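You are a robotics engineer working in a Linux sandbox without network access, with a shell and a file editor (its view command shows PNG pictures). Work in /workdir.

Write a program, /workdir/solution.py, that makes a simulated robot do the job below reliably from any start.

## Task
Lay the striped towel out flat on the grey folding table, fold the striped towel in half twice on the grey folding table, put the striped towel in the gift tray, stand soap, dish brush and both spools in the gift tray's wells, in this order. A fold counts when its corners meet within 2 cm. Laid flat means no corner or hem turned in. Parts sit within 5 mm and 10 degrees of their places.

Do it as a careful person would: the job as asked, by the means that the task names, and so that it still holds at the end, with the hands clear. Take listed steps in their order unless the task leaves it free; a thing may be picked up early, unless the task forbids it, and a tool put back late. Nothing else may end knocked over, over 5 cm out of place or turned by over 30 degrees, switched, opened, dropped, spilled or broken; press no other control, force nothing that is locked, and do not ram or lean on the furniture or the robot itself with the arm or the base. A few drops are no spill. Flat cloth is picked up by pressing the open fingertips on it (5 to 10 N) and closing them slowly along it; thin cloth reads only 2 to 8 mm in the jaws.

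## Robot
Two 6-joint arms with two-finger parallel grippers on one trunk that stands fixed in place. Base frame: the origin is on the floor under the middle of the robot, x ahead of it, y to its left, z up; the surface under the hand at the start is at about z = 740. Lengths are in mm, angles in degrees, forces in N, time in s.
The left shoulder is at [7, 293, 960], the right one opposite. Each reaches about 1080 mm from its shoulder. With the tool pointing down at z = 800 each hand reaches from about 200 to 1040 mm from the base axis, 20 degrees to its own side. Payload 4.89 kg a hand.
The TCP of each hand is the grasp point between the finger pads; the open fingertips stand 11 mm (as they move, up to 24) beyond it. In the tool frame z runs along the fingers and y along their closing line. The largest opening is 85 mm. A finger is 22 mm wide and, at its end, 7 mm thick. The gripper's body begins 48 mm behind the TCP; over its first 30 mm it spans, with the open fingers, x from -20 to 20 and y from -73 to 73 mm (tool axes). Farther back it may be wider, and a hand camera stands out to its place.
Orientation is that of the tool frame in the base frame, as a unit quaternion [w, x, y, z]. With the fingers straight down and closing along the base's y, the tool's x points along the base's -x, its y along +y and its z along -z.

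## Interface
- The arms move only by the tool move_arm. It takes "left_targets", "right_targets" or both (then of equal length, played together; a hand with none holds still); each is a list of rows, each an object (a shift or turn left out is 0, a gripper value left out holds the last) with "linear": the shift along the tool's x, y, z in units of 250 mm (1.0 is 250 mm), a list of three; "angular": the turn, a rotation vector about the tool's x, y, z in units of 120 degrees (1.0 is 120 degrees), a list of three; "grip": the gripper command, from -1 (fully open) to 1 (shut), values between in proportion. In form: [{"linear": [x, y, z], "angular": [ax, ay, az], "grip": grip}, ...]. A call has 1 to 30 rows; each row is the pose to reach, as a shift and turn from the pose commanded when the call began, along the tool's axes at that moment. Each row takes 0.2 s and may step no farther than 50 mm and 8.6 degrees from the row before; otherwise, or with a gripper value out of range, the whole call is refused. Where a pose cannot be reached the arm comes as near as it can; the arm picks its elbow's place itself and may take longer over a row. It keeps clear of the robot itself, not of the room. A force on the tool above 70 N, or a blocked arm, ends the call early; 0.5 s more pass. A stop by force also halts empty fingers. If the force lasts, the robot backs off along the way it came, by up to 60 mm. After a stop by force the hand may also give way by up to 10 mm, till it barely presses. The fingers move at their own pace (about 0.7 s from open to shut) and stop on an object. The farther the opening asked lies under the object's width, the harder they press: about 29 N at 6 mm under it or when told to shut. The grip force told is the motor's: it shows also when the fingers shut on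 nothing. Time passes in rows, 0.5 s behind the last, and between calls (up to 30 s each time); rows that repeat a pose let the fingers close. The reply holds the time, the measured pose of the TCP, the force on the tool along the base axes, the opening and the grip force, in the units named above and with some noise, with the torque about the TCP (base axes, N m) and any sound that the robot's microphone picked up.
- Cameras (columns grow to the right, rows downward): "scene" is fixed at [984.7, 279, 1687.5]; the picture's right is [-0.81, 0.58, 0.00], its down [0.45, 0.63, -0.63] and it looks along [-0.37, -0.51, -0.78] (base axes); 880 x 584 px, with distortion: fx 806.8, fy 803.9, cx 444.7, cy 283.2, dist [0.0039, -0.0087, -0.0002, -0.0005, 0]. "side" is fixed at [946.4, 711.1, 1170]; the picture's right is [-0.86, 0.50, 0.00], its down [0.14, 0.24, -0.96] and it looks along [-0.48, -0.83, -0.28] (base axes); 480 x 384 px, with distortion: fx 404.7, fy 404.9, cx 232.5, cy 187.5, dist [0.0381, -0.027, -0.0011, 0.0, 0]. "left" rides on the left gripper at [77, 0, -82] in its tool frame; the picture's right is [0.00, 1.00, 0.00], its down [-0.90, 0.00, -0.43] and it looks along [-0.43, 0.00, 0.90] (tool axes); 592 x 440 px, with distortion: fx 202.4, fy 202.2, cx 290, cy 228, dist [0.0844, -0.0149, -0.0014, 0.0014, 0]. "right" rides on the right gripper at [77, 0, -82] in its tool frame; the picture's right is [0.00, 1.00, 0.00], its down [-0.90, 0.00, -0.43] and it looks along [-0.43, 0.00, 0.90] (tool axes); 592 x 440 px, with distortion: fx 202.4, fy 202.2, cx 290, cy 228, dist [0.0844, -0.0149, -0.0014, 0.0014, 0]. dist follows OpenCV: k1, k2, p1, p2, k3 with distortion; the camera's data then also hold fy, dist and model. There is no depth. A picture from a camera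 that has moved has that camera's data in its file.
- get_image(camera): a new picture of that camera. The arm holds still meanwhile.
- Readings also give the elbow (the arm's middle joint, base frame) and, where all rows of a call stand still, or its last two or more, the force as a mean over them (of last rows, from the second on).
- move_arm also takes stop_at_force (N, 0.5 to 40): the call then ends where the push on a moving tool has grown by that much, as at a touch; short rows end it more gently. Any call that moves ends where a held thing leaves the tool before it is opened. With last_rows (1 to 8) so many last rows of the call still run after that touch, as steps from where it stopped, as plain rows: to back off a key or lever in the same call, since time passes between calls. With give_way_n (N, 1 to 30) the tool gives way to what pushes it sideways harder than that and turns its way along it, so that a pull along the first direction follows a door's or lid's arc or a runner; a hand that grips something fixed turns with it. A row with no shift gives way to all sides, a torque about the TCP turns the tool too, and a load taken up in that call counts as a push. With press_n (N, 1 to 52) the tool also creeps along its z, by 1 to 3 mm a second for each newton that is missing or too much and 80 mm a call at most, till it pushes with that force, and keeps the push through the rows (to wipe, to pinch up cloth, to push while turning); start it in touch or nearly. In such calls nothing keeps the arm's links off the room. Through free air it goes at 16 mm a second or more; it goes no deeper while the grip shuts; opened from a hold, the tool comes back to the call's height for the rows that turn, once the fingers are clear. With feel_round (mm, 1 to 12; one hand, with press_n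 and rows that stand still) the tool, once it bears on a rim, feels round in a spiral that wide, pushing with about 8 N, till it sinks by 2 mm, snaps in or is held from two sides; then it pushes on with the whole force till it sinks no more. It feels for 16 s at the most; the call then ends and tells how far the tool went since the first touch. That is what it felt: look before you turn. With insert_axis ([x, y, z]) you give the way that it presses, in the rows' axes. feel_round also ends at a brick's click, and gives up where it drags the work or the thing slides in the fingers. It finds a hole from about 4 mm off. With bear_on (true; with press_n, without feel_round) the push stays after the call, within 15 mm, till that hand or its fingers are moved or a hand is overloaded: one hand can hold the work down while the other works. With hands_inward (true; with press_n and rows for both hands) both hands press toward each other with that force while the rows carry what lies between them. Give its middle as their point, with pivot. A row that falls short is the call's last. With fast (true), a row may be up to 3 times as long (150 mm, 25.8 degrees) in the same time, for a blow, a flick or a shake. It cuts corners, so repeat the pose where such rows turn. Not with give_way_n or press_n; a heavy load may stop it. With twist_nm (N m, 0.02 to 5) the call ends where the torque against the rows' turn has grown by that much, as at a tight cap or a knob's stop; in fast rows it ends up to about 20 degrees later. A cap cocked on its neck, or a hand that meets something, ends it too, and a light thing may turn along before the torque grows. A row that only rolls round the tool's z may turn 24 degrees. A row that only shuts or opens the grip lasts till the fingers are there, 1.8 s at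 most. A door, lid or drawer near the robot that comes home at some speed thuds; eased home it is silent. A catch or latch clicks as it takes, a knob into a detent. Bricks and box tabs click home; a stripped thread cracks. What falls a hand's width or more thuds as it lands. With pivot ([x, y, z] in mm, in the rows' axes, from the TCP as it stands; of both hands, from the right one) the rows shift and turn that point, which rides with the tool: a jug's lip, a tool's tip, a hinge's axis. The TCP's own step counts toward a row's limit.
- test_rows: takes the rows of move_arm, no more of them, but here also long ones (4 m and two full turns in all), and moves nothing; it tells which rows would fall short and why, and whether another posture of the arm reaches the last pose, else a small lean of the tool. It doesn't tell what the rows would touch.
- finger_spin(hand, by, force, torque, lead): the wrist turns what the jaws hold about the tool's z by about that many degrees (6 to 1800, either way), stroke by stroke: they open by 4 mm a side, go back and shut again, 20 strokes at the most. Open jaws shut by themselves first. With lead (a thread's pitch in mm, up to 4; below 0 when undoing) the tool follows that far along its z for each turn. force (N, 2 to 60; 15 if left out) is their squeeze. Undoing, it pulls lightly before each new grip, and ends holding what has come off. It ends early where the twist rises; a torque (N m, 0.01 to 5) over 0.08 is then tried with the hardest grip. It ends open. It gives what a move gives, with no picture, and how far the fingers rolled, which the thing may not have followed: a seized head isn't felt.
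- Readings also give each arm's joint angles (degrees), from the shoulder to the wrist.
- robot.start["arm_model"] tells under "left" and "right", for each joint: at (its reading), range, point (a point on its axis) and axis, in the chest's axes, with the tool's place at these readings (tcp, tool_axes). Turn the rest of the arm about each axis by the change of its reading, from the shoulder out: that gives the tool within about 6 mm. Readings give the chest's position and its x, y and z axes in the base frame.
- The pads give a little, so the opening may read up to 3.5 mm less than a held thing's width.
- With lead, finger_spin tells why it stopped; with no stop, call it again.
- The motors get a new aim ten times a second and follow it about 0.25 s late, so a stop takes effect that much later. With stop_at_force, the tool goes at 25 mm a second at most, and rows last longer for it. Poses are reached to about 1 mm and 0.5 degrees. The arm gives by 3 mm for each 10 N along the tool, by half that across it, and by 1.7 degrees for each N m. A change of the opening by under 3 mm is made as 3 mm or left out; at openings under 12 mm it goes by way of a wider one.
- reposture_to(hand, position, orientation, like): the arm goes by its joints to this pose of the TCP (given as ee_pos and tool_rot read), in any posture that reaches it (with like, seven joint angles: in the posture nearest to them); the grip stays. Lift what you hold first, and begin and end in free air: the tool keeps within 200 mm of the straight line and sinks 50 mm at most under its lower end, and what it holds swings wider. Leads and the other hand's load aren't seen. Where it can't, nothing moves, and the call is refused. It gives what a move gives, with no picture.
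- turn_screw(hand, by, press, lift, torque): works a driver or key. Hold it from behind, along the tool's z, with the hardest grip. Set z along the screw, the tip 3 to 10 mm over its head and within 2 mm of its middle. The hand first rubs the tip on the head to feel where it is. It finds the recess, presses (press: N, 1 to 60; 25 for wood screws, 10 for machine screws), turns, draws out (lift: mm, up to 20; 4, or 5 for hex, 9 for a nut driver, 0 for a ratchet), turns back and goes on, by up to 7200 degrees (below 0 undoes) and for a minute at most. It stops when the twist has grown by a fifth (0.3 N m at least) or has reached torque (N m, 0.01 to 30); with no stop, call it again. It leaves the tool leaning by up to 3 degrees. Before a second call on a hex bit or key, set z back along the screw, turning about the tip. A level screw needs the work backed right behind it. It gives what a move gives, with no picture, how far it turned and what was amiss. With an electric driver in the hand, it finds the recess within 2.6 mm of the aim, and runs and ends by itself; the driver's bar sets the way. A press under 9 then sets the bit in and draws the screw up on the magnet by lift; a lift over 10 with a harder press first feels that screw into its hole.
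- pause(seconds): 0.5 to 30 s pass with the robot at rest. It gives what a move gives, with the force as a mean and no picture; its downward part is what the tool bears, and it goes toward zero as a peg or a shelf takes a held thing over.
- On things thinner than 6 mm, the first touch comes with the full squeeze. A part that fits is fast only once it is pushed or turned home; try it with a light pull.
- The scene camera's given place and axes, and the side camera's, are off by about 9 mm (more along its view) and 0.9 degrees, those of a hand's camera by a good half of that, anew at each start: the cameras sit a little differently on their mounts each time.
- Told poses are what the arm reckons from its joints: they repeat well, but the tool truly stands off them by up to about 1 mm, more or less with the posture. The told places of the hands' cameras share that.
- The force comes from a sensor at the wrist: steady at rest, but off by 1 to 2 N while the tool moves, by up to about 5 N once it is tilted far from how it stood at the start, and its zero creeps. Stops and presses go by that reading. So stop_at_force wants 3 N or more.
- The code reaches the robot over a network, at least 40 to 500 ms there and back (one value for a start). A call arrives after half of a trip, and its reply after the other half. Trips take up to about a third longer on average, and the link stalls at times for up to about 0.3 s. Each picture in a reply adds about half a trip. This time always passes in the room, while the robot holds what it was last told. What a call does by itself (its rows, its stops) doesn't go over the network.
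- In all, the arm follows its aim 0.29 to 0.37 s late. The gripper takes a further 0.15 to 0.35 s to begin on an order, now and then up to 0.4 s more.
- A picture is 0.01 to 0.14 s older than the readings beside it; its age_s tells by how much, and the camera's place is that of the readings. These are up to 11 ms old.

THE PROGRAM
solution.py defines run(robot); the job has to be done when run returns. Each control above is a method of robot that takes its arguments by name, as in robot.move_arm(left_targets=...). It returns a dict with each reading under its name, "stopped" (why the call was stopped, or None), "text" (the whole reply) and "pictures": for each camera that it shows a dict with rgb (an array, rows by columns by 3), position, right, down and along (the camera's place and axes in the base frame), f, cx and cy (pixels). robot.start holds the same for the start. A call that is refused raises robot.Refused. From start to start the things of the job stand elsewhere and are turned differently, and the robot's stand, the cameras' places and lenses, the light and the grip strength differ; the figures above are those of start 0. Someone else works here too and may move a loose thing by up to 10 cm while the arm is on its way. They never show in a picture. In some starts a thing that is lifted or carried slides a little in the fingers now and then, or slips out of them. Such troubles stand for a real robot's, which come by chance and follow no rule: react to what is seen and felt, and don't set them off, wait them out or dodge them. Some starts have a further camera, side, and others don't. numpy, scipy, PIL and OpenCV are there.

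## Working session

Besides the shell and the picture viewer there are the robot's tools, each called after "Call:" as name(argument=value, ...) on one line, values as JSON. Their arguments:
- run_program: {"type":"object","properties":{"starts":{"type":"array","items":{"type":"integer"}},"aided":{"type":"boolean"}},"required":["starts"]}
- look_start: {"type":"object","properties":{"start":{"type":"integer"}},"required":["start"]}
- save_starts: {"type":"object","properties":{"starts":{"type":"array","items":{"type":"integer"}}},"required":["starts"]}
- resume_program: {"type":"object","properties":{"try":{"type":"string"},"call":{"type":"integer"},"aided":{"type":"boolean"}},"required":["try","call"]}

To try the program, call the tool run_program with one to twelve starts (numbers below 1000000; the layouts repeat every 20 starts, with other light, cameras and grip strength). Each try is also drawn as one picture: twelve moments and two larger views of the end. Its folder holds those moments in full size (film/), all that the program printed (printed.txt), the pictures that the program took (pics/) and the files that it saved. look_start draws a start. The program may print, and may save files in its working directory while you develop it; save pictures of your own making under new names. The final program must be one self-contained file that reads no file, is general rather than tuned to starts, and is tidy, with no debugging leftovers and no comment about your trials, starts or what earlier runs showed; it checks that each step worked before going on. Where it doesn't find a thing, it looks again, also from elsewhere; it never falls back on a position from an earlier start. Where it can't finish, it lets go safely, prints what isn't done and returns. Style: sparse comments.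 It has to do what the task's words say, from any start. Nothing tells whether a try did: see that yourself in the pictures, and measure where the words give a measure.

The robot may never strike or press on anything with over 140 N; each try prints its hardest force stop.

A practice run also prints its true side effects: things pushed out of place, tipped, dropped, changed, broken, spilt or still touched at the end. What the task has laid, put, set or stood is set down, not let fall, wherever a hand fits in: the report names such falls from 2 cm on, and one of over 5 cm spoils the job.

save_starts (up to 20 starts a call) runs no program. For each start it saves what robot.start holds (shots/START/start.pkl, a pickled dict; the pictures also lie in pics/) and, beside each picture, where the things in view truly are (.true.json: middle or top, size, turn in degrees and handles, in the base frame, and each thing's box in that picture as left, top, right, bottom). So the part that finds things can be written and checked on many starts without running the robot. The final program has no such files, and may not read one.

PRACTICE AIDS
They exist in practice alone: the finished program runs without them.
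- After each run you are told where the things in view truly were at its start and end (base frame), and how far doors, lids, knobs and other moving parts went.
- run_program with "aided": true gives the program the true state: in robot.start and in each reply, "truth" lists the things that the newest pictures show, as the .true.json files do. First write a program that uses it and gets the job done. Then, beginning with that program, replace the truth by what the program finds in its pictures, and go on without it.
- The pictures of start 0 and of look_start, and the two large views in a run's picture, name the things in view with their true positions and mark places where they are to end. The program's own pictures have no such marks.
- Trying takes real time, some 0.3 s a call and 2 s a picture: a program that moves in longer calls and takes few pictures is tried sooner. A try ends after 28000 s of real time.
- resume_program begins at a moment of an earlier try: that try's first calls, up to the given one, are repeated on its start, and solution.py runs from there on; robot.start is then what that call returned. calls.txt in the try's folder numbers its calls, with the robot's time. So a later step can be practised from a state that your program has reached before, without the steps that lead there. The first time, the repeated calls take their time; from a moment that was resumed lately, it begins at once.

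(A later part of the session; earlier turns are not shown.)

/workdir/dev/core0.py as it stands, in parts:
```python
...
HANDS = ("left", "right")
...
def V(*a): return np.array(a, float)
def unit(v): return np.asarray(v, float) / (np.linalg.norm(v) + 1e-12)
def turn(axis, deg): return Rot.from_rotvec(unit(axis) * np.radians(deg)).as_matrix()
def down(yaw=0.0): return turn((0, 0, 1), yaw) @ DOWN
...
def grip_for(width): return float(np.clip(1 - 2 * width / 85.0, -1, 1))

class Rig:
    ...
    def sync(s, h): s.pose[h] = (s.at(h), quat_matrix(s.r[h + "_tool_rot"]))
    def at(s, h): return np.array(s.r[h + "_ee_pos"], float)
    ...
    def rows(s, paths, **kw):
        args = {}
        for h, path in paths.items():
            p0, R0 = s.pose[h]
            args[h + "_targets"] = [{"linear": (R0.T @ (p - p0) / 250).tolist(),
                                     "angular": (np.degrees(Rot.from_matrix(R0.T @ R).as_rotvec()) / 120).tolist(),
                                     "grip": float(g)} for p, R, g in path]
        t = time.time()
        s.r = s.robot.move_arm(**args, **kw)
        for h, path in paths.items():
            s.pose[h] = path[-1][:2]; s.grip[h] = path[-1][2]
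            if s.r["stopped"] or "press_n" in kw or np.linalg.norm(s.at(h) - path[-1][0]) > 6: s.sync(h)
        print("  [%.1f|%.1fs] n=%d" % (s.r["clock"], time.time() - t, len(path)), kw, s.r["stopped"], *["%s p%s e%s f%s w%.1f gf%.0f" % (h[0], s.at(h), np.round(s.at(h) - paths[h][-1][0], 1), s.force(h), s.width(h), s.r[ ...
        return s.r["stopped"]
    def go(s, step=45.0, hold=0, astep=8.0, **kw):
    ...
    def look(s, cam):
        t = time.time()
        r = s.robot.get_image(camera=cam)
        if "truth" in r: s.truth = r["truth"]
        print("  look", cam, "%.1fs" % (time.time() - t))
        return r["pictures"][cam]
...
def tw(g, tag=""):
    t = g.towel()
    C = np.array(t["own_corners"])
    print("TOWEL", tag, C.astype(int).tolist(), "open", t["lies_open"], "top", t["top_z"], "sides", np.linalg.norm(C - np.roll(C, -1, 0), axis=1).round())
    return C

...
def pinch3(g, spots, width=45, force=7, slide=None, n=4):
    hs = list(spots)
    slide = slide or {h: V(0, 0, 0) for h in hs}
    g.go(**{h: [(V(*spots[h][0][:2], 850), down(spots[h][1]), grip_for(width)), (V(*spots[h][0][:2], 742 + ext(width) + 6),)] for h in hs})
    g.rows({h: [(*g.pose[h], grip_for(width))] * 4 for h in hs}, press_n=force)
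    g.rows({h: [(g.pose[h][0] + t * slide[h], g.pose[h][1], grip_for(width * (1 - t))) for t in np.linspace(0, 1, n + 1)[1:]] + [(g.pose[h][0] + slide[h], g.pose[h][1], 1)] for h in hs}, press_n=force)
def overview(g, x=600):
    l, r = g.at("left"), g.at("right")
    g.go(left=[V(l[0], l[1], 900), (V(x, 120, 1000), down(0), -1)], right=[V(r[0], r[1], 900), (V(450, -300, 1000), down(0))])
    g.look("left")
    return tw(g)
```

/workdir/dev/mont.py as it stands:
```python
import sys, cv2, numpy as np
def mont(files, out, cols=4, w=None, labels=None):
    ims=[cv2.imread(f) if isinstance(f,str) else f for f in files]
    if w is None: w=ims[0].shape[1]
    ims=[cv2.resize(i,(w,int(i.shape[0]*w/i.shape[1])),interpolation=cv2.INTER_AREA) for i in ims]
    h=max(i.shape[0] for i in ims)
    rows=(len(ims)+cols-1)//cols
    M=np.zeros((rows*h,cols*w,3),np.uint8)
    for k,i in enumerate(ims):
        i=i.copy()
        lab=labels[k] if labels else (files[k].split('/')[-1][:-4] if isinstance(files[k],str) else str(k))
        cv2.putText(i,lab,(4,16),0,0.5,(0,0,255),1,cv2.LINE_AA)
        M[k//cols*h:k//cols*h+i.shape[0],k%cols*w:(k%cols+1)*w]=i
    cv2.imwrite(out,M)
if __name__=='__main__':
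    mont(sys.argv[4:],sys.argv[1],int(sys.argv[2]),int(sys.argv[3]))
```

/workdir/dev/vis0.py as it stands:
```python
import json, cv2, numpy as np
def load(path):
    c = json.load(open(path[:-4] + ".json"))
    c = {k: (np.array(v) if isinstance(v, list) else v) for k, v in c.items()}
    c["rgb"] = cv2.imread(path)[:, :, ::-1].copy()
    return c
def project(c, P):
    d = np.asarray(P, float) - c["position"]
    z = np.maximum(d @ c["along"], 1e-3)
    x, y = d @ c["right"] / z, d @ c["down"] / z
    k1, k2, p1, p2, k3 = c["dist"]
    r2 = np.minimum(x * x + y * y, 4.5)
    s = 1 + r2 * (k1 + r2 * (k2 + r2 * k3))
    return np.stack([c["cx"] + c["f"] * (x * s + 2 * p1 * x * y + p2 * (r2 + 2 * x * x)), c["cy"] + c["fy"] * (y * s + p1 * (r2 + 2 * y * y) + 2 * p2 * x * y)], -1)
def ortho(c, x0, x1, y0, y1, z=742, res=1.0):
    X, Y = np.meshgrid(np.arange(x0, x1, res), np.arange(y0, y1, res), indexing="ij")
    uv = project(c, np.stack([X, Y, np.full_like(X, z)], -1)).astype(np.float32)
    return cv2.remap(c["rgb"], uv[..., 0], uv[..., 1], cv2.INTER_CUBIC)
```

Call:
resume_program(try="007_start2", call=53, aided=true)

```text
start 2: the program ran to its end; ended at 171 s after 26 calls; force stops 0; side effects: none; picture: runs/008_start2/film.png
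truly, at the start (base frame, mm): striped towel middle [537.0, 15.0, 762.0], its own corners [[460.0, 127.0, 741.0], [566.0, 61.0, 741.0], [478.0, -38.0, 756.0], [626.0, 54.0, 742.0]], 22% lying open; grey folding table top [688.0, 53.0, 740.0], turned -90.0 degrees; gift tray top [508.0, -312.0, 745.0], turned -90.0 degrees; round soap middle [749.0, -568.0, 757.0], turned 105.0 degrees; dish brush middle [601.0, -586.0, 771.0], turned -84.0 degrees; yarn spool middle [527.0, -500.0, 765.0], turned -33.0 degrees; yarn spool middle [894.0, -323.0, 765.0], turned -30.0 degrees; gift tray middle [542.0, -312.0, 752.0], turned -90.0 degrees
truly, at the end (base frame, mm): striped towel middle [573.0, 108.0, 742.0], its own corners [[697.0, 310.0, 741.0], [709.0, -75.0, 741.0], [447.0, -94.0, 741.0], [442.0, 300.0, 741.0]], 98% lying open; grey folding table top [688.0, 53.0, 740.0], turned -90.0 degrees; gift tray top [508.0, -312.0, 745.0], turned -90.0 degrees; round soap middle [749.0, -568.0, 757.0], turned 105.0 degrees; dish brush middle [601.0, -586.0, 771.0], turned -84.0 degrees; yarn spool middle [527.0, -500.0, 765.0], turned -33.0 degrees; yarn spool middle [894.0, -323.0, 765.0], turned -30.0 degrees; gift tray middle [542.0, -312.0, 752.0], turned -90.0 degrees
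p[697.  -13.8 764.9] e[ 0.1 -1.2  1.7] f[-0.9 -3.1  6.7] w2.7 gf11
  look left 1.6s
  look right 1.8s
  [139.1|9.1s] n=16 {} None l p[ 441.   259.9 1037.5] e[ 1.   0.7 -2.5] f[ 0.3 -0.1 -0.4] w2.3 gf13 r p[ 441.   -14.6 1036.7] e[ 1.  -0.8 -3.3] f[ 0.1 -0.8 -0.4] w2.7 gf10
  [143.0|9.2s] n=15 {} None l p[749.5 259.1 791.1] e[-0.5 -0.1 -3.9] f[ 0.8 -0.6 -0.6] w2.3 gf14 r p[749.8 -13.1 790.2] e[-0.2  0.7 -4.8] f[-1.  -0.1 -0.7] w2.7 gf11
TOWEL  [[760, 263, 741], [760, -26, 742], [506, -81, 741], [503, 311, 741]] open 0.9 top 780.0 sides [289. 260. 392. 261.]
  look left 1.3s
  look right 1.4s
  [146.2|3.5s] n=4 {} None l p[749.3 259.2 791.1] e[-0.7  0.  -3.9] f[0.5 0.1 0.1] w42.4 gf0 r p[749.7 -13.6 790.2] e[-0.3  0.2 -4.8] f[-0.8  0.3 -0.5] w42.8 gf0
  look left 0.9s
  look right 1.3s
  [150.8|2.3s] n=13 {} None l p[601.1 120.2 997.6] e[ 1.1  0.2 -2.4] f[0.6 0.7 0.1] w85.3 gf0 r p[ 450.4 -300.1  994.7] e[ 0.4 -0.1 -5.3] f[ 0.2 -0.1 -0.9] w42.8 gf0
  look left 0.7s
TOWEL  [[761, 284, 741], [752, -68, 741], [502, -80, 741], [503, 311, 741]] open 0.95 top 762.0 sides [352. 250. 391. 259.]
  [154.1|2.1s] n=9 {} None l p[512.4 270.1 768.5] e[-0.6 -0.9 -2.2] f[ 0.8 -0.3  0.2] w39.7 gf0 r p[511.2 -39.1 766.9] e[-0.8  0.9 -3.8] f[-0.5 -0.1  0.2] w39.7 gf0
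  [155.9|2.8s] n=4 {'press_n': 7} None l p[512.2 270.3 763.5] e[-0.8 -0.7 -7.2] f[-2.1  0.8 10.5] w39.9 gf1 r p[511.2 -38.8 763.5] e[-0.8  1.2 -7.2] f[-1.5 -0.6  8.9] w39.9 gf1
  [159.0|8.3s] n=7 {'press_n': 7} None l p[513.  250.3 765.5] e[0.8 0.  2. ] f[0.1 1.6 7.1] w3.6 gf11 r p[512.5 -19.8 764.9] e[ 1.3 -1.   1.4] f[ 0.1 -2.2  6.8] w2.7 gf7
  look left 1.4s
  look right 1.7s
  [162.2|7.0s] n=7 {} None l p[459.8 250.4 765.6] e[-0.2  0.1 -2.4] f[ 1.  -0.3  3.4] w2.7 gf7 r p[458.9 -19.4 765.9] e[-1.1  0.4 -2.1] f[ 0.3  0.  -0.8] w2.7 gf7
  [163.8|3.7s] n=3 {'press_n': 6} None l p[459.4 250.2 765.4] e[-0.6 -0.1 -2.6] f[1.5 0.4 5.4] w2.7 gf8 r p[459.2 -19.2 765.1] e[-0.8  0.6 -2.9] f[-1.3 -1.5  6.9] w2.7 gf6
  [166.2|5.1s] n=7 {'press_n': 6} None l p[459.3 277.2 761. ] e[-0.1 -0.5 -4.4] f[ 1.  -1.   1.1] w55.6 gf1 r p[458.8 -46.5 761.1] e[-0.4  0.2 -4. ] f[0.5 1.6 1.8] w55.2 gf0
  look left 2.2s
  look right 1.7s
  [170.3|3.3s] n=11 {} None l p[600.9 119.7 998.5] e[ 0.9 -0.3 -1.5] f[ 0.9 -0.1 -0.6] w84.8 gf0 r p[ 451.1 -299.1 1000.4] e[1.1 0.9 0.4] f[-0.4  0.6 -1.1] w55.2 gf0
  look left 0.8s
TOWEL  [[697, 310, 741], [709, -75, 741], [447, -94, 741], [442, 300, 741]] open 0.98 top 751.0 sides [385. 263. 394. 255.]
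```

```bash
cd /workdir; head -12 runs/008*/printed.txt | cut -c1-250; python3 dev/mont.py view/a.png 4 490 $(ls runs/008*/pics/*.png | tail -12)
```

```text
TOWEL  [[708, 320, 741], [705, -72, 741], [455, -28, 741], [444, 313, 741]] open 0.97 top 758.0 sides [392. 254. 341. 264.]
  [129.3|3.4s] n=11 {} None l p[699.3 278.6 770.5] e[ 1.3 -1.4 -0.2] f[ 0.  -0.2 -0.5] w39.9 gf0 r p[696.7 -32.6 770.9] e[ 1.7 -0.6  0.2] f[-0.1  0.3  0.5] w39.3 gf0
  [131.0|3.0s] n=4 {'press_n': 7} None l p[699.3 278.6 763.5] e[ 1.3 -1.4 -7.2] f[-1.7  0.3  8.4] w40.3 gf1 r p[696.9 -32.6 763.2] e[ 1.9 -0.6 -7.5] f[-1.7 -1.8  6.5] w39.3 gf1
  [134.0|6.7s] n=7 {'press_n': 7} None l p[699.6 259.2 765.2] e[0.3 0.6 1.7] f[0.  0.6 8.5] w2.3 gf13 r p[697.  -13.8 764.9] e[ 0.1 -1.2  1.7] f[-0.9 -3.1  6.7] w2.7 gf11
  look left 1.6s
  look right 1.8s
  [139.1|9.1s] n=16 {} None l p[ 441.   259.9 1037.5] e[ 1.   0.7 -2.5] f[ 0.3 -0.1 -0.4] w2.3 gf13 r p[ 441.   -14.6 1036.7] e[ 1.  -0.8 -3.3] f[ 0.1 -0.8 -0.4] w2.7 gf10
  [143.0|9.2s] n=15 {} None l p[749.5 259.1 791.1] e[-0.5 -0.1 -3.9] f[ 0.8 -0.6 -0.6] w2.3 gf14 r p[749.8 -13.1 790.2] e[-0.2  0.7 -4.8] f[-1.  -0.1 -0.7] w2.7 gf11
TOWEL  [[760, 263, 741], [760, -26, 742], [506, -81, 741], [503, 311, 741]] open 0.9 top 780.0 sides [289. 260. 392. 261.]
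  look left 1.3s
  look right 1.4s
  [146.2|3.5s] n=4 {} None l p[749.3 259.2 791.1] e[-0.7  0.  -3.9] f[0.5 0.1 0.1] w42.4 gf0 r p[749.7 -13.6 790.2] e[-0.3  0.2 -4.8] f[-0.8  0.3 -0.5] w42.8 gf0
```

View /workdir/view/a.png

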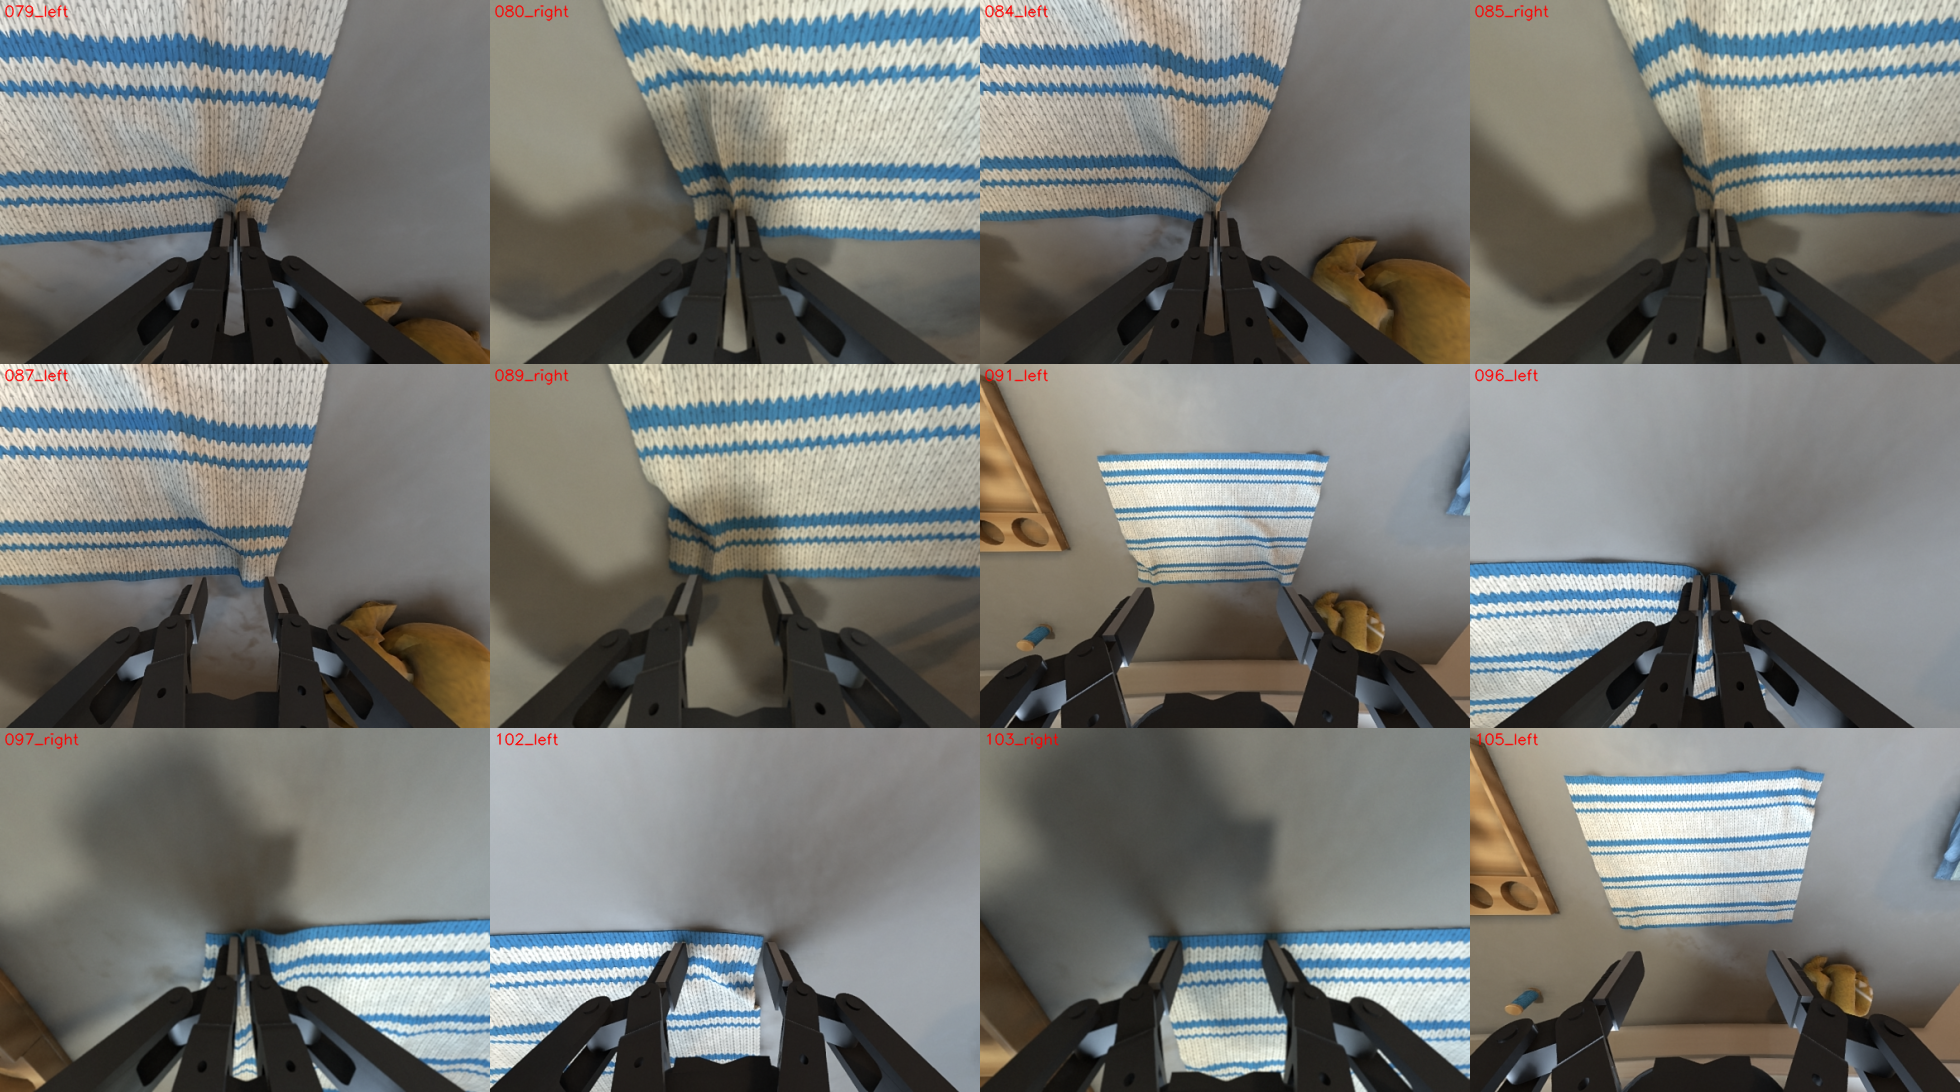

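```bash
cd /workdir; cat > dev/kin.py <<'E'
def spin(axis, rad):
    K = np.array([[0, -axis[2], axis[1]], [axis[2], 0, -axis[0]], [-axis[1], axis[0], 0]])
    return np.eye(3) + np.sin(rad) * K + (1 - np.cos(rad)) * K @ K

class Arm:
    JOINTS = [0, 1, 3, 4, 5, 6]
    def __init__(self, start, hand):
        m = start["arm_model"][hand]
        chest, axes = np.array(start["chest position"]), np.array(start["chest axes"])
        self.zero = np.radians(m["at"])[self.JOINTS]
        self.range = np.radians(m["range"])[self.JOINTS]
        self.point = chest + np.array(m["point"])[self.JOINTS] @ axes
        self.axis = np.array([unit(a) for a in np.array(m["axis"])[self.JOINTS] @ axes])
        self.tcp = chest + np.array(m["tcp"]) @ axes
        self.tool = (np.array(m["tool_axes"]) @ axes).T
    def forward(self, q):
        R, t, points, axes = np.eye(3), np.zeros(3), [], []
        for p, a, d in zip(self.point, self.axis, q - self.zero):
            points.append(R @ p + t)
            axes.append(R @ a)
            S = spin(a, d)
            R, t = R @ S, R @ (p - S @ p) + t
        return R @ self.tcp + t, R @ self.tool, np.array(points), np.array(axes)
    def solve(self, p, R, q):
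        for _ in range(40):
            tcp, tool, points, axes = self.forward(q)
            err = np.r_[p - tcp, 200 * Rot.from_matrix(R @ tool.T).as_rotvec()]
            if np.linalg.norm(err) < 0.5:
                ok = np.all((q > self.range[:, 0] + 0.05) & (q < self.range[:, 1] - 0.05))
                return q if ok and q[2] > 0.3 and abs(np.sin(q[4])) > 0.25 else None
            J = np.r_[np.cross(axes, tcp - points).T, 200 * axes.T]
            step = np.linalg.solve(J.T @ J + 20 * np.eye(6), J.T @ err)
            q = q + step * min(1, 0.4 / np.abs(step).max())
    def spheres(self, q, width):
        tcp, tool, (_, shoulder, elbow, wrist1, wrist2, flange), axes = self.forward(q)
        out = unit(wrist1 - wrist2)
        head = tcp - 242 * tool[:, 2]
        local = lambda *v: tcp + tool @ v
        links = [(shoulder, elbow - 131 * out, 62), (elbow - 131 * out, elbow + 15 * out, 62), (elbow, wrist1, 48),
                 (wrist1 + 15 * out, wrist2, 46), (wrist2 - 20 * unit(head - wrist2), head, 46),
                 (local(0, 0, -265), local(0, 0, -85), 44), (local(40, 0, -105), local(80, 0, -90), 27),
                 (local(-45, 0, -105), local(-45, 0, -65), 27)]
        for s in (-1, 1):
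            links += [(local(0, s * 35, -70), local(0, s * (width / 2 + 18), -30), 20),
                      (local(0, s * (width / 2 + 5), -20), local(0, s * (width / 2 + 3), 10), 13)]
        return np.array([[*(a + t * (b - a)), r] for a, b, r in links
                         for t in np.linspace(0, 1, 2 + int(np.linalg.norm(b - a) / r / 0.7))])

def gap(a, b):
    return (np.linalg.norm(a[:, None, :3] - b[None, :, :3], axis=2) - a[:, None, 3] - b[None, :, 3]).min()
E
cat > dev/t1.py <<'E'
exec(open('dev/core0.py').read()); exec(open('dev/kin.py').read()); exec(open('dev/vis0.py').read())
import pickle
d=pickle.load(open('shots/1/start.pkl','rb'))
A={h:Arm(d,h) for h in HANDS}
for i in (1,6):
  d=pickle.load(open(f'shots/{i}/start.pkl','rb'))
  c=d['pictures']['scene']; im=c['rgb'][:,:,::-1].copy()
  for h in HANDS:
    a=Arm(d,h)
    for s in a.spheres(a.zero,85):
        z=(s[:3]-c['position'])@c['along']
        if z>50: cv2.circle(im,tuple(project(c,s[:3]).astype(int).tolist()),int(s[3]*c['f']/z),(0,0,255),1)
  cv2.imwrite(f'view/k{i}.png',im)
def test(name,pl,Rl,pr,Rr,w=50):
    q={h:A[h].solve(p,R,A[h].zero) for h,p,R in (('left',pl,Rl),('right',pr,Rr))}
    if any(v is None for v in q.values()): print(name,'unreach',[k for k,v in q.items() if v is None]); return
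    print(name,round(gap(*[A[h].spheres(q[h],w) for h in HANDS])))
test('touch case',V(472,183,798),down(35),V(561,54,786),down(-45))
for x in (430,550):
 for y in (-60,100,260):
  for t in (-40,0,40):
    T=turn((1,0,0),t)
    test(f'{x} {y} {t} Lfar',V(x+240,y,770),T@down(180),V(x,y,770),T@down(0))
    test(f'{x} {y} {t} Lfar0',V(x+240,y,770),T@down(0),V(x,y,770),T@down(0))
    test(f'{x} {y} {t} Rfar0',V(x,y,770),T@down(0),V(x+240,y,770),T@down(0))
for y in (-260,0,200):
  for t in (-40,0,40):
    T=turn((0,1,0),t)
    test(f'f2 {y} {t}',V(550,y+85,770),T@down(-90),V(550,y-85,770),T@down(90))
t=time.time(); [A['left'].spheres(A['left'].solve(V(500,100,800),down(30),A['left'].zero),50) for i in range(20)]; print((time.time()-t)/20)
E
python3 dev/t1.py | paste - - - ; python3 dev/mont.py view/a.png 2 880 view/k1.png view/k6.png
```

```text
touch case -1	430 -60 -40 Lfar unreach ['left']	430 -60 -40 Lfar0 44
430 -60 -40 Rfar0 61	430 -60 0 Lfar unreach ['left']	430 -60 0 Lfar0 54
430 -60 0 Rfar0 41	430 -60 40 Lfar unreach ['left']	430 -60 40 Lfar0 61
430 -60 40 Rfar0 30	430 100 -40 Lfar unreach ['left']	430 100 -40 Lfar0 28
430 100 -40 Rfar0 unreach ['right']	430 100 0 Lfar unreach ['left']	430 100 0 Lfar0 37
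430 100 0 Rfar0 58	430 100 40 Lfar unreach ['left']	430 100 40 Lfar0 61
430 100 40 Rfar0 49	430 260 -40 Lfar unreach ['right']	430 260 -40 Lfar0 unreach ['right']
430 260 -40 Rfar0 unreach ['right']	430 260 0 Lfar unreach ['left']	430 260 0 Lfar0 28
430 260 0 Rfar0 61	430 260 40 Lfar unreach ['left']	430 260 40 Lfar0 42
430 260 40 Rfar0 61	550 -60 -40 Lfar unreach ['left']	550 -60 -40 Lfar0 40
550 -60 -40 Rfar0 61	550 -60 0 Lfar unreach ['left']	550 -60 0 Lfar0 48
550 -60 0 Rfar0 38	550 -60 40 Lfar unreach ['left']	550 -60 40 Lfar0 unreach ['left']
550 -60 40 Rfar0 30	550 100 -40 Lfar unreach ['left']	550 100 -40 Lfar0 28
550 100 -40 Rfar0 unreach ['right']	550 100 0 Lfar unreach ['left']	550 100 0 Lfar0 35
550 100 0 Rfar0 51	550 100 40 Lfar unreach ['left']	550 100 40 Lfar0 58
550 100 40 Rfar0 44	550 260 -40 Lfar unreach ['right']	550 260 -40 Lfar0 unreach ['right']
550 260 -40 Rfar0 unreach ['right']	550 260 0 Lfar unreach ['left']	550 260 0 Lfar0 28
550 260 0 Rfar0 unreach ['right']	550 260 40 Lfar unreach ['left']	550 260 40 Lfar0 38
550 260 40 Rfar0 61	f2 -260 -40 26	f2 -260 0 26
f2 -260 40 26	f2 0 -40 26	f2 0 0 26
f2 0 40 26	f2 200 -40 26	f2 200 0 26
f2 200 40 26	0.0015059351921081544	
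```

View /workdir/view/a.png

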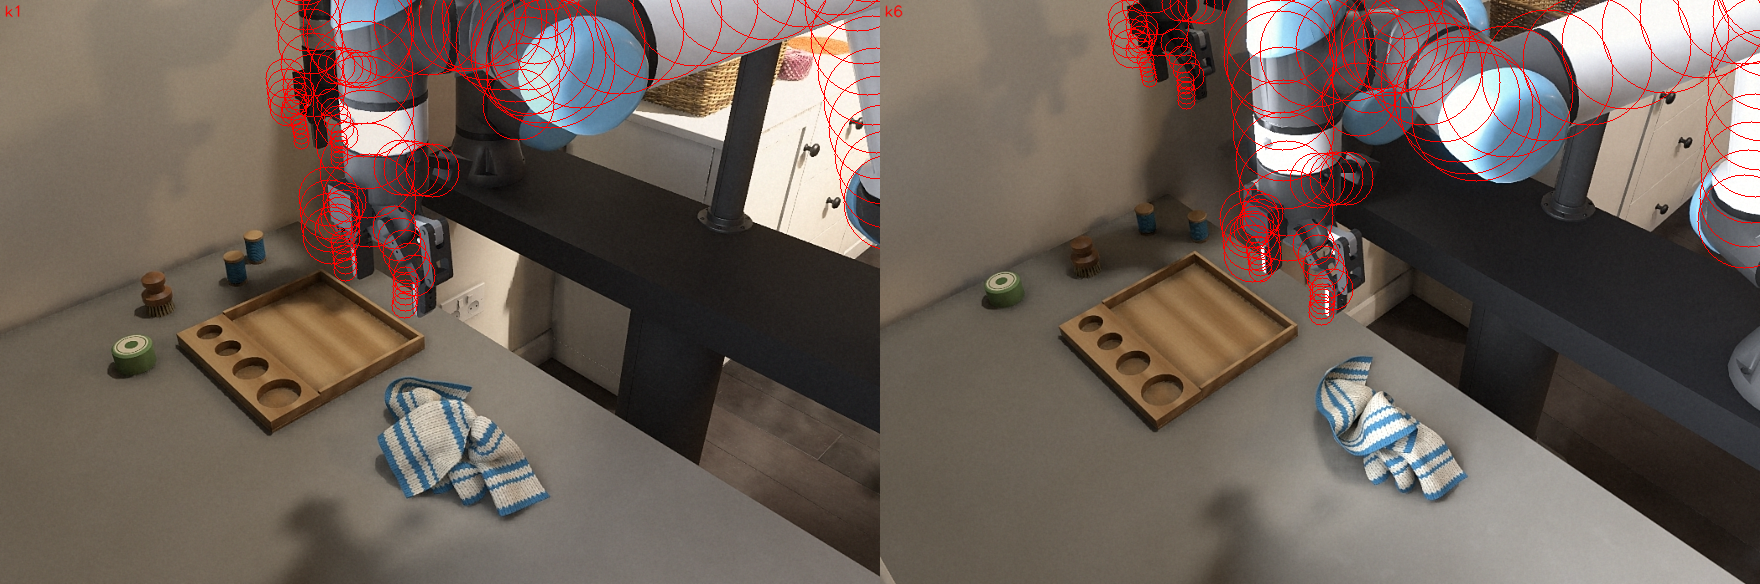

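```bash
cd /workdir; tail -1 runs/008_start2/calls.txt; python3 - <<'E'
s=open('dev/core0.py').read()
s=s.replace('''            if s.r["stopped"] or "press_n" in kw or np.linalg.norm(s.at(h) - path[-1][0]) > 6: s.sync(h)''','''            if s.r["stopped"] or "press_n" in kw or np.linalg.norm(s.at(h) - path[-1][0]) > 6: s.sync(h)
            if "press_n" in kw: s.pose[h] = (s.pose[h][0] + 0.3 * kw["press_n"] * s.pose[h][1][:, 2], path[-1][1])''')
open('dev/core0.py','w').write(s)
E
cat > dev/e1.py <<'E'
def ridge_fold(g, a, b, yaws, lead, half, width, tilt=40):
    pinch3(g, {"left": (a, yaws[0]), "right": (b, yaws[1])}, width, n=6)
    g.look("left"); g.look("right")
    base = {h: (V(*g.at(h)[:2], 742), g.pose[h][1]) for h in HANDS}
    L = half - width / 2
    ax = np.cross(lead, V(0, 0, -1))
    def to(path, **kw):
        g.go(**{h: [(base[h][0] + s * lead + V(0, 0, z) - 24 * (turn(ax, t) @ base[h][1])[:, 2], turn(ax, t) @ base[h][1]) for s, z, t in path] for h in HANDS}, **kw)
    to([(0, L + 20, 0)], step=25)
    tw(g); g.look("scene"); g.look("left")
    to([(30, L - 10, tilt / 3), (L * 0.7, L * 0.45, tilt), (L + 10, 20, tilt), (L + 30, 12, tilt)], step=20)
    tw(g); g.look("scene"); g.look("left")
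    g.go(left=(None, None, grip_for(25)), right=(None, None, grip_for(25)), hold=1)
    to([(L + 70, 50, tilt), (L + 70, 120, 0)], step=20)
    tw(g)
def run(robot):
    g = Rig(robot)
    C = tw(g)[:, :2]
    a, b = (C[0] + C[1]) / 2, (C[2] + C[3]) / 2
    u = unit(a - b); yaw = np.degrees(np.arctan2(u[1], u[0]))
    g.go(left=V(*a, 950)); g.go(right=V(*b, 950))
    ridge_fold(g, a - 15 * u, b + 15 * u, (yaw, yaw), V(u[1], -u[0], 0), 196, 50)
    C = overview(g)[:, :2]
    a = C.mean(0); u = unit(C[0] + C[1] - C[2] - C[3]); v = V(-u[1], u[0]); yaw = np.degrees(np.arctan2(u[1], u[0]))
    g.go(left=(V(*a, 950), down(yaw - 90)), right=(V(*(a - 200 * v), 950), down(yaw + 90)))
    ridge_fold(g, a - 15 * v, a - 178 * v, (yaw - 90, yaw + 90), V(*u, 0), 131, 60)
    overview(g)
    g.look("scene")
E
cat dev/core0.py dev/e1.py > solution.py
```

```text
79 170.6 s get_image
```

Call:
resume_program(try="008_start2", call=79, aided=true)

```text
start 2: the program ran to its end; ended at 228 s after 34 calls; force stops 0; side effects: none; picture: runs/009_start2/film.png
truly, at the start (base frame, mm): striped towel middle [537.0, 15.0, 762.0], its own corners [[460.0, 127.0, 741.0], [566.0, 61.0, 741.0], [478.0, -38.0, 756.0], [626.0, 54.0, 742.0]], 22% lying open; grey folding table top [688.0, 53.0, 740.0], turned -90.0 degrees; gift tray top [508.0, -312.0, 745.0], turned -90.0 degrees; round soap middle [749.0, -568.0, 757.0], turned 105.0 degrees; dish brush middle [601.0, -586.0, 771.0], turned -84.0 degrees; yarn spool middle [527.0, -500.0, 765.0], turned -33.0 degrees; yarn spool middle [894.0, -323.0, 765.0], turned -30.0 degrees; gift tray middle [542.0, -312.0, 752.0], turned -90.0 degrees
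truly, at the end (base frame, mm): striped towel middle [663.0, 4.0, 745.0], its own corners [[610.0, 103.0, 741.0], [602.0, 98.0, 741.0], [572.0, 79.0, 741.0], [603.0, 98.0, 748.0]], 28% lying open; grey folding table top [688.0, 53.0, 740.0], turned -90.0 degrees; gift tray top [508.0, -312.0, 745.0], turned -90.0 degrees; round soap middle [749.0, -568.0, 757.0], turned 105.0 degrees; dish brush middle [601.0, -586.0, 771.0], turned -84.0 degrees; yarn spool middle [527.0, -500.0, 765.0], turned -33.0 degrees; yarn spool middle [894.0, -323.0, 765.0], turned -30.0 degrees; gift tray middle [542.0, -312.0, 752.0], turned -90.0 degrees; yellow baby jumper middle [878.0, 429.0, 765.0], its own corners (two of the hem, then the upper outer ends) [[836.0, 500.0, 742.0], [943.0, 319.0, 745.0], [929.0, 458.0, 744.0], [920.0, 457.0, 741.0]], the middle of its top edge [915.0, 486.0, 755.0], 21% lying open
44]] open 0.5 top 779.0 sides [ 14. 261.  20. 257.]
  [197.2|2.6s] n=9 {} None l p[695.2 -70.9 823. ] e[  95.2 -190.9 -177. ] f[-0.4  0.4 -0.4] w24.8 gf0 r p[ 471.1 -107.9  861.8] e[  21.1  192.1 -138.2] f[-3.3 -2.2 -1.3] w25.2 gf0
  look left 1.2s
TOWEL  [[711, 102, 741], [697, 101, 741], [436, 95, 741], [454, 103, 744]] open 0.51 top 755.0 sides [ 14. 261.  20. 257.]
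  [201.3|2.5s] n=13 {} None l p[574.6  99.9 950.7] e[ 0.1 -0.3  0.7] f[ 0.4  0.3 -0.4] w84.8 gf0 r p[576.4 -99.6 950.6] e[-0.   0.1  0.6] f[ 0.  -0.4 -0.7] w25.2 gf0
  [203.3|1.5s] n=5 {} None l p[574.8  84.8 767.9] e[ 0.2 -0.5  1. ] f[-0.1  0.6 -0.1] w60.9 gf0 r p[576.8 -76.4 768.3] e[0.6 1.3 1.4] f[-0.1 -0.9 -0.6] w60.1 gf0
  [205.0|5.6s] n=4 {'press_n': 7} None l p[575.1  85.  760.4] e[ 0.5 -0.3 -6.5] f[-0.3  0.3  7.9] w61.1 gf2 r p[577.2 -76.7 760.1] e[ 1.   1.  -6.8] f[-0.9 -1.8  6.9] w60.5 gf1
  [214.6|38.7s] n=7 {'press_n': 7} None l p[575.8  84.7 766. ] e[ 0.7 -0.3  7.7] f[0.7 1.  8. ] w3.6 gf29 r p[577.3 -76.  765.2] e[0.1 0.7 7.2] f[-2.1  0.9  7. ] w4.0 gf10
  look left 2.8s
  look right 2.6s
  [217.4|9.9s] n=5 {} None l p[574.9  84.7 885.6] e[-0.9  0.  -1.4] f[ 0.2 -0.1 -0.3] w3.6 gf29 r p[576.3 -76.9 886. ] e[-1.  -0.9 -1. ] f[-0.1  0.6 -0.9] w4.0 gf9
TOWEL  [[586, 100, 756], [587, 95, 756], [537, 74, 741], [557, 96, 761]] open 0.1 top 888.0 sides [ 5. 56. 36. 30.]
  look scene 2.0s
  look left 1.8s
  [221.7|15.3s] n=12 {} None l p[721.9  86.2 771.8] e[-0.3  0.1 -0.6] f[ 0.7 -0.9 -0.5] w3.6 gf30 r p[723.5 -75.  772. ] e[-0.2 -0.4 -0.4] f[-2.6  1.6 -0.2] w4.0 gf8
TOWEL  [[610, 103, 741], [602, 98, 741], [572, 79, 741], [603, 98, 748]] open 0.26 top 772.0 sides [ 9. 36. 37. 11.]
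  look scene 2.5s
  look left 2.7s
  [224.3|6.1s] n=2 {} None l p[721.8  86.2 771.7] e[-0.4  0.1 -0.7] f[ 0.4 -0.8 -0.3] w25.6 gf0 r p[723.4 -74.9 772.1] e[-0.3 -0.3 -0.3] f[-2.5  1.3  0. ] w24.8 gf0
  [225.6|4.4s] n=8 {} None l p[743.   87.3 792.4] e[ -3.8   0.9 -93.6] f[ 0.2 -0.5 -0.1] w25.6 gf0 r p[738.5 -75.  786.4] e[ -9.8  -0.7 -99.6] f[-2.2  1.8 -0.3] w24.8 gf0
TOWEL  [[610, 103, 741], [602, 98, 741], [572, 79, 741], [603, 98, 748]] open 0.28 top 761.0 sides [ 9. 36. 37. 11.]
  [226.7|1.6s] n=16 {} None l p[741.4  88.  816.2] e[ 141.4  -32.  -183.8] f[ 0.7 -1.7  0.3] w25.6 gf0 r p[736.1 -75.6 815.3] e[ 286.1  224.4 -184.7] f[-0.9  1.6 -0.6] w24.8 gf0
  look left 1.2s
TOWEL  [[610, 103, 741], [602, 98, 741], [572, 79, 741], [603, 98, 748]] open 0.28 top 761.0 sides [ 9. 36. 37. 11.]
  look scene 1.4s
```

```bash
cd /workdir; grep TOWEL runs/009*/printed.txt | cut -c1-250; python3 dev/mont.py view/a.png 4 490 $(ls runs/009*/pics/*.png | tail -15)
```

```text
TOWEL  [[697, 310, 741], [709, -75, 741], [447, -94, 741], [442, 300, 741]] open 0.98 top 751.0 sides [385. 263. 394. 255.]
TOWEL  [[713, 110, 768], [695, 108, 756], [438, 108, 749], [456, 117, 750]] open 0.07 top 948.0 sides [ 22. 257.  20. 258.]
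TOWEL  [[712, 104, 741], [697, 101, 741], [436, 95, 741], [454, 103, 744]] open 0.47 top 778.0 sides [ 15. 261.  20. 258.]
TOWEL  [[711, 102, 741], [697, 101, 741], [436, 95, 741], [454, 103, 744]] open 0.5 top 779.0 sides [ 14. 261.  20. 257.]
TOWEL  [[711, 102, 741], [697, 101, 741], [436, 95, 741], [454, 103, 744]] open 0.51 top 755.0 sides [ 14. 261.  20. 257.]
TOWEL  [[586, 100, 756], [587, 95, 756], [537, 74, 741], [557, 96, 761]] open 0.1 top 888.0 sides [ 5. 56. 36. 30.]
TOWEL  [[610, 103, 741], [602, 98, 741], [572, 79, 741], [603, 98, 748]] open 0.26 top 772.0 sides [ 9. 36. 37. 11.]
TOWEL  [[610, 103, 741], [602, 98, 741], [572, 79, 741], [603, 98, 748]] open 0.28 top 761.0 sides [ 9. 36. 37. 11.]
TOWEL  [[610, 103, 741], [602, 98, 741], [572, 79, 741], [603, 98, 748]] open 0.28 top 761.0 sides [ 9. 36. 37. 11.]
```

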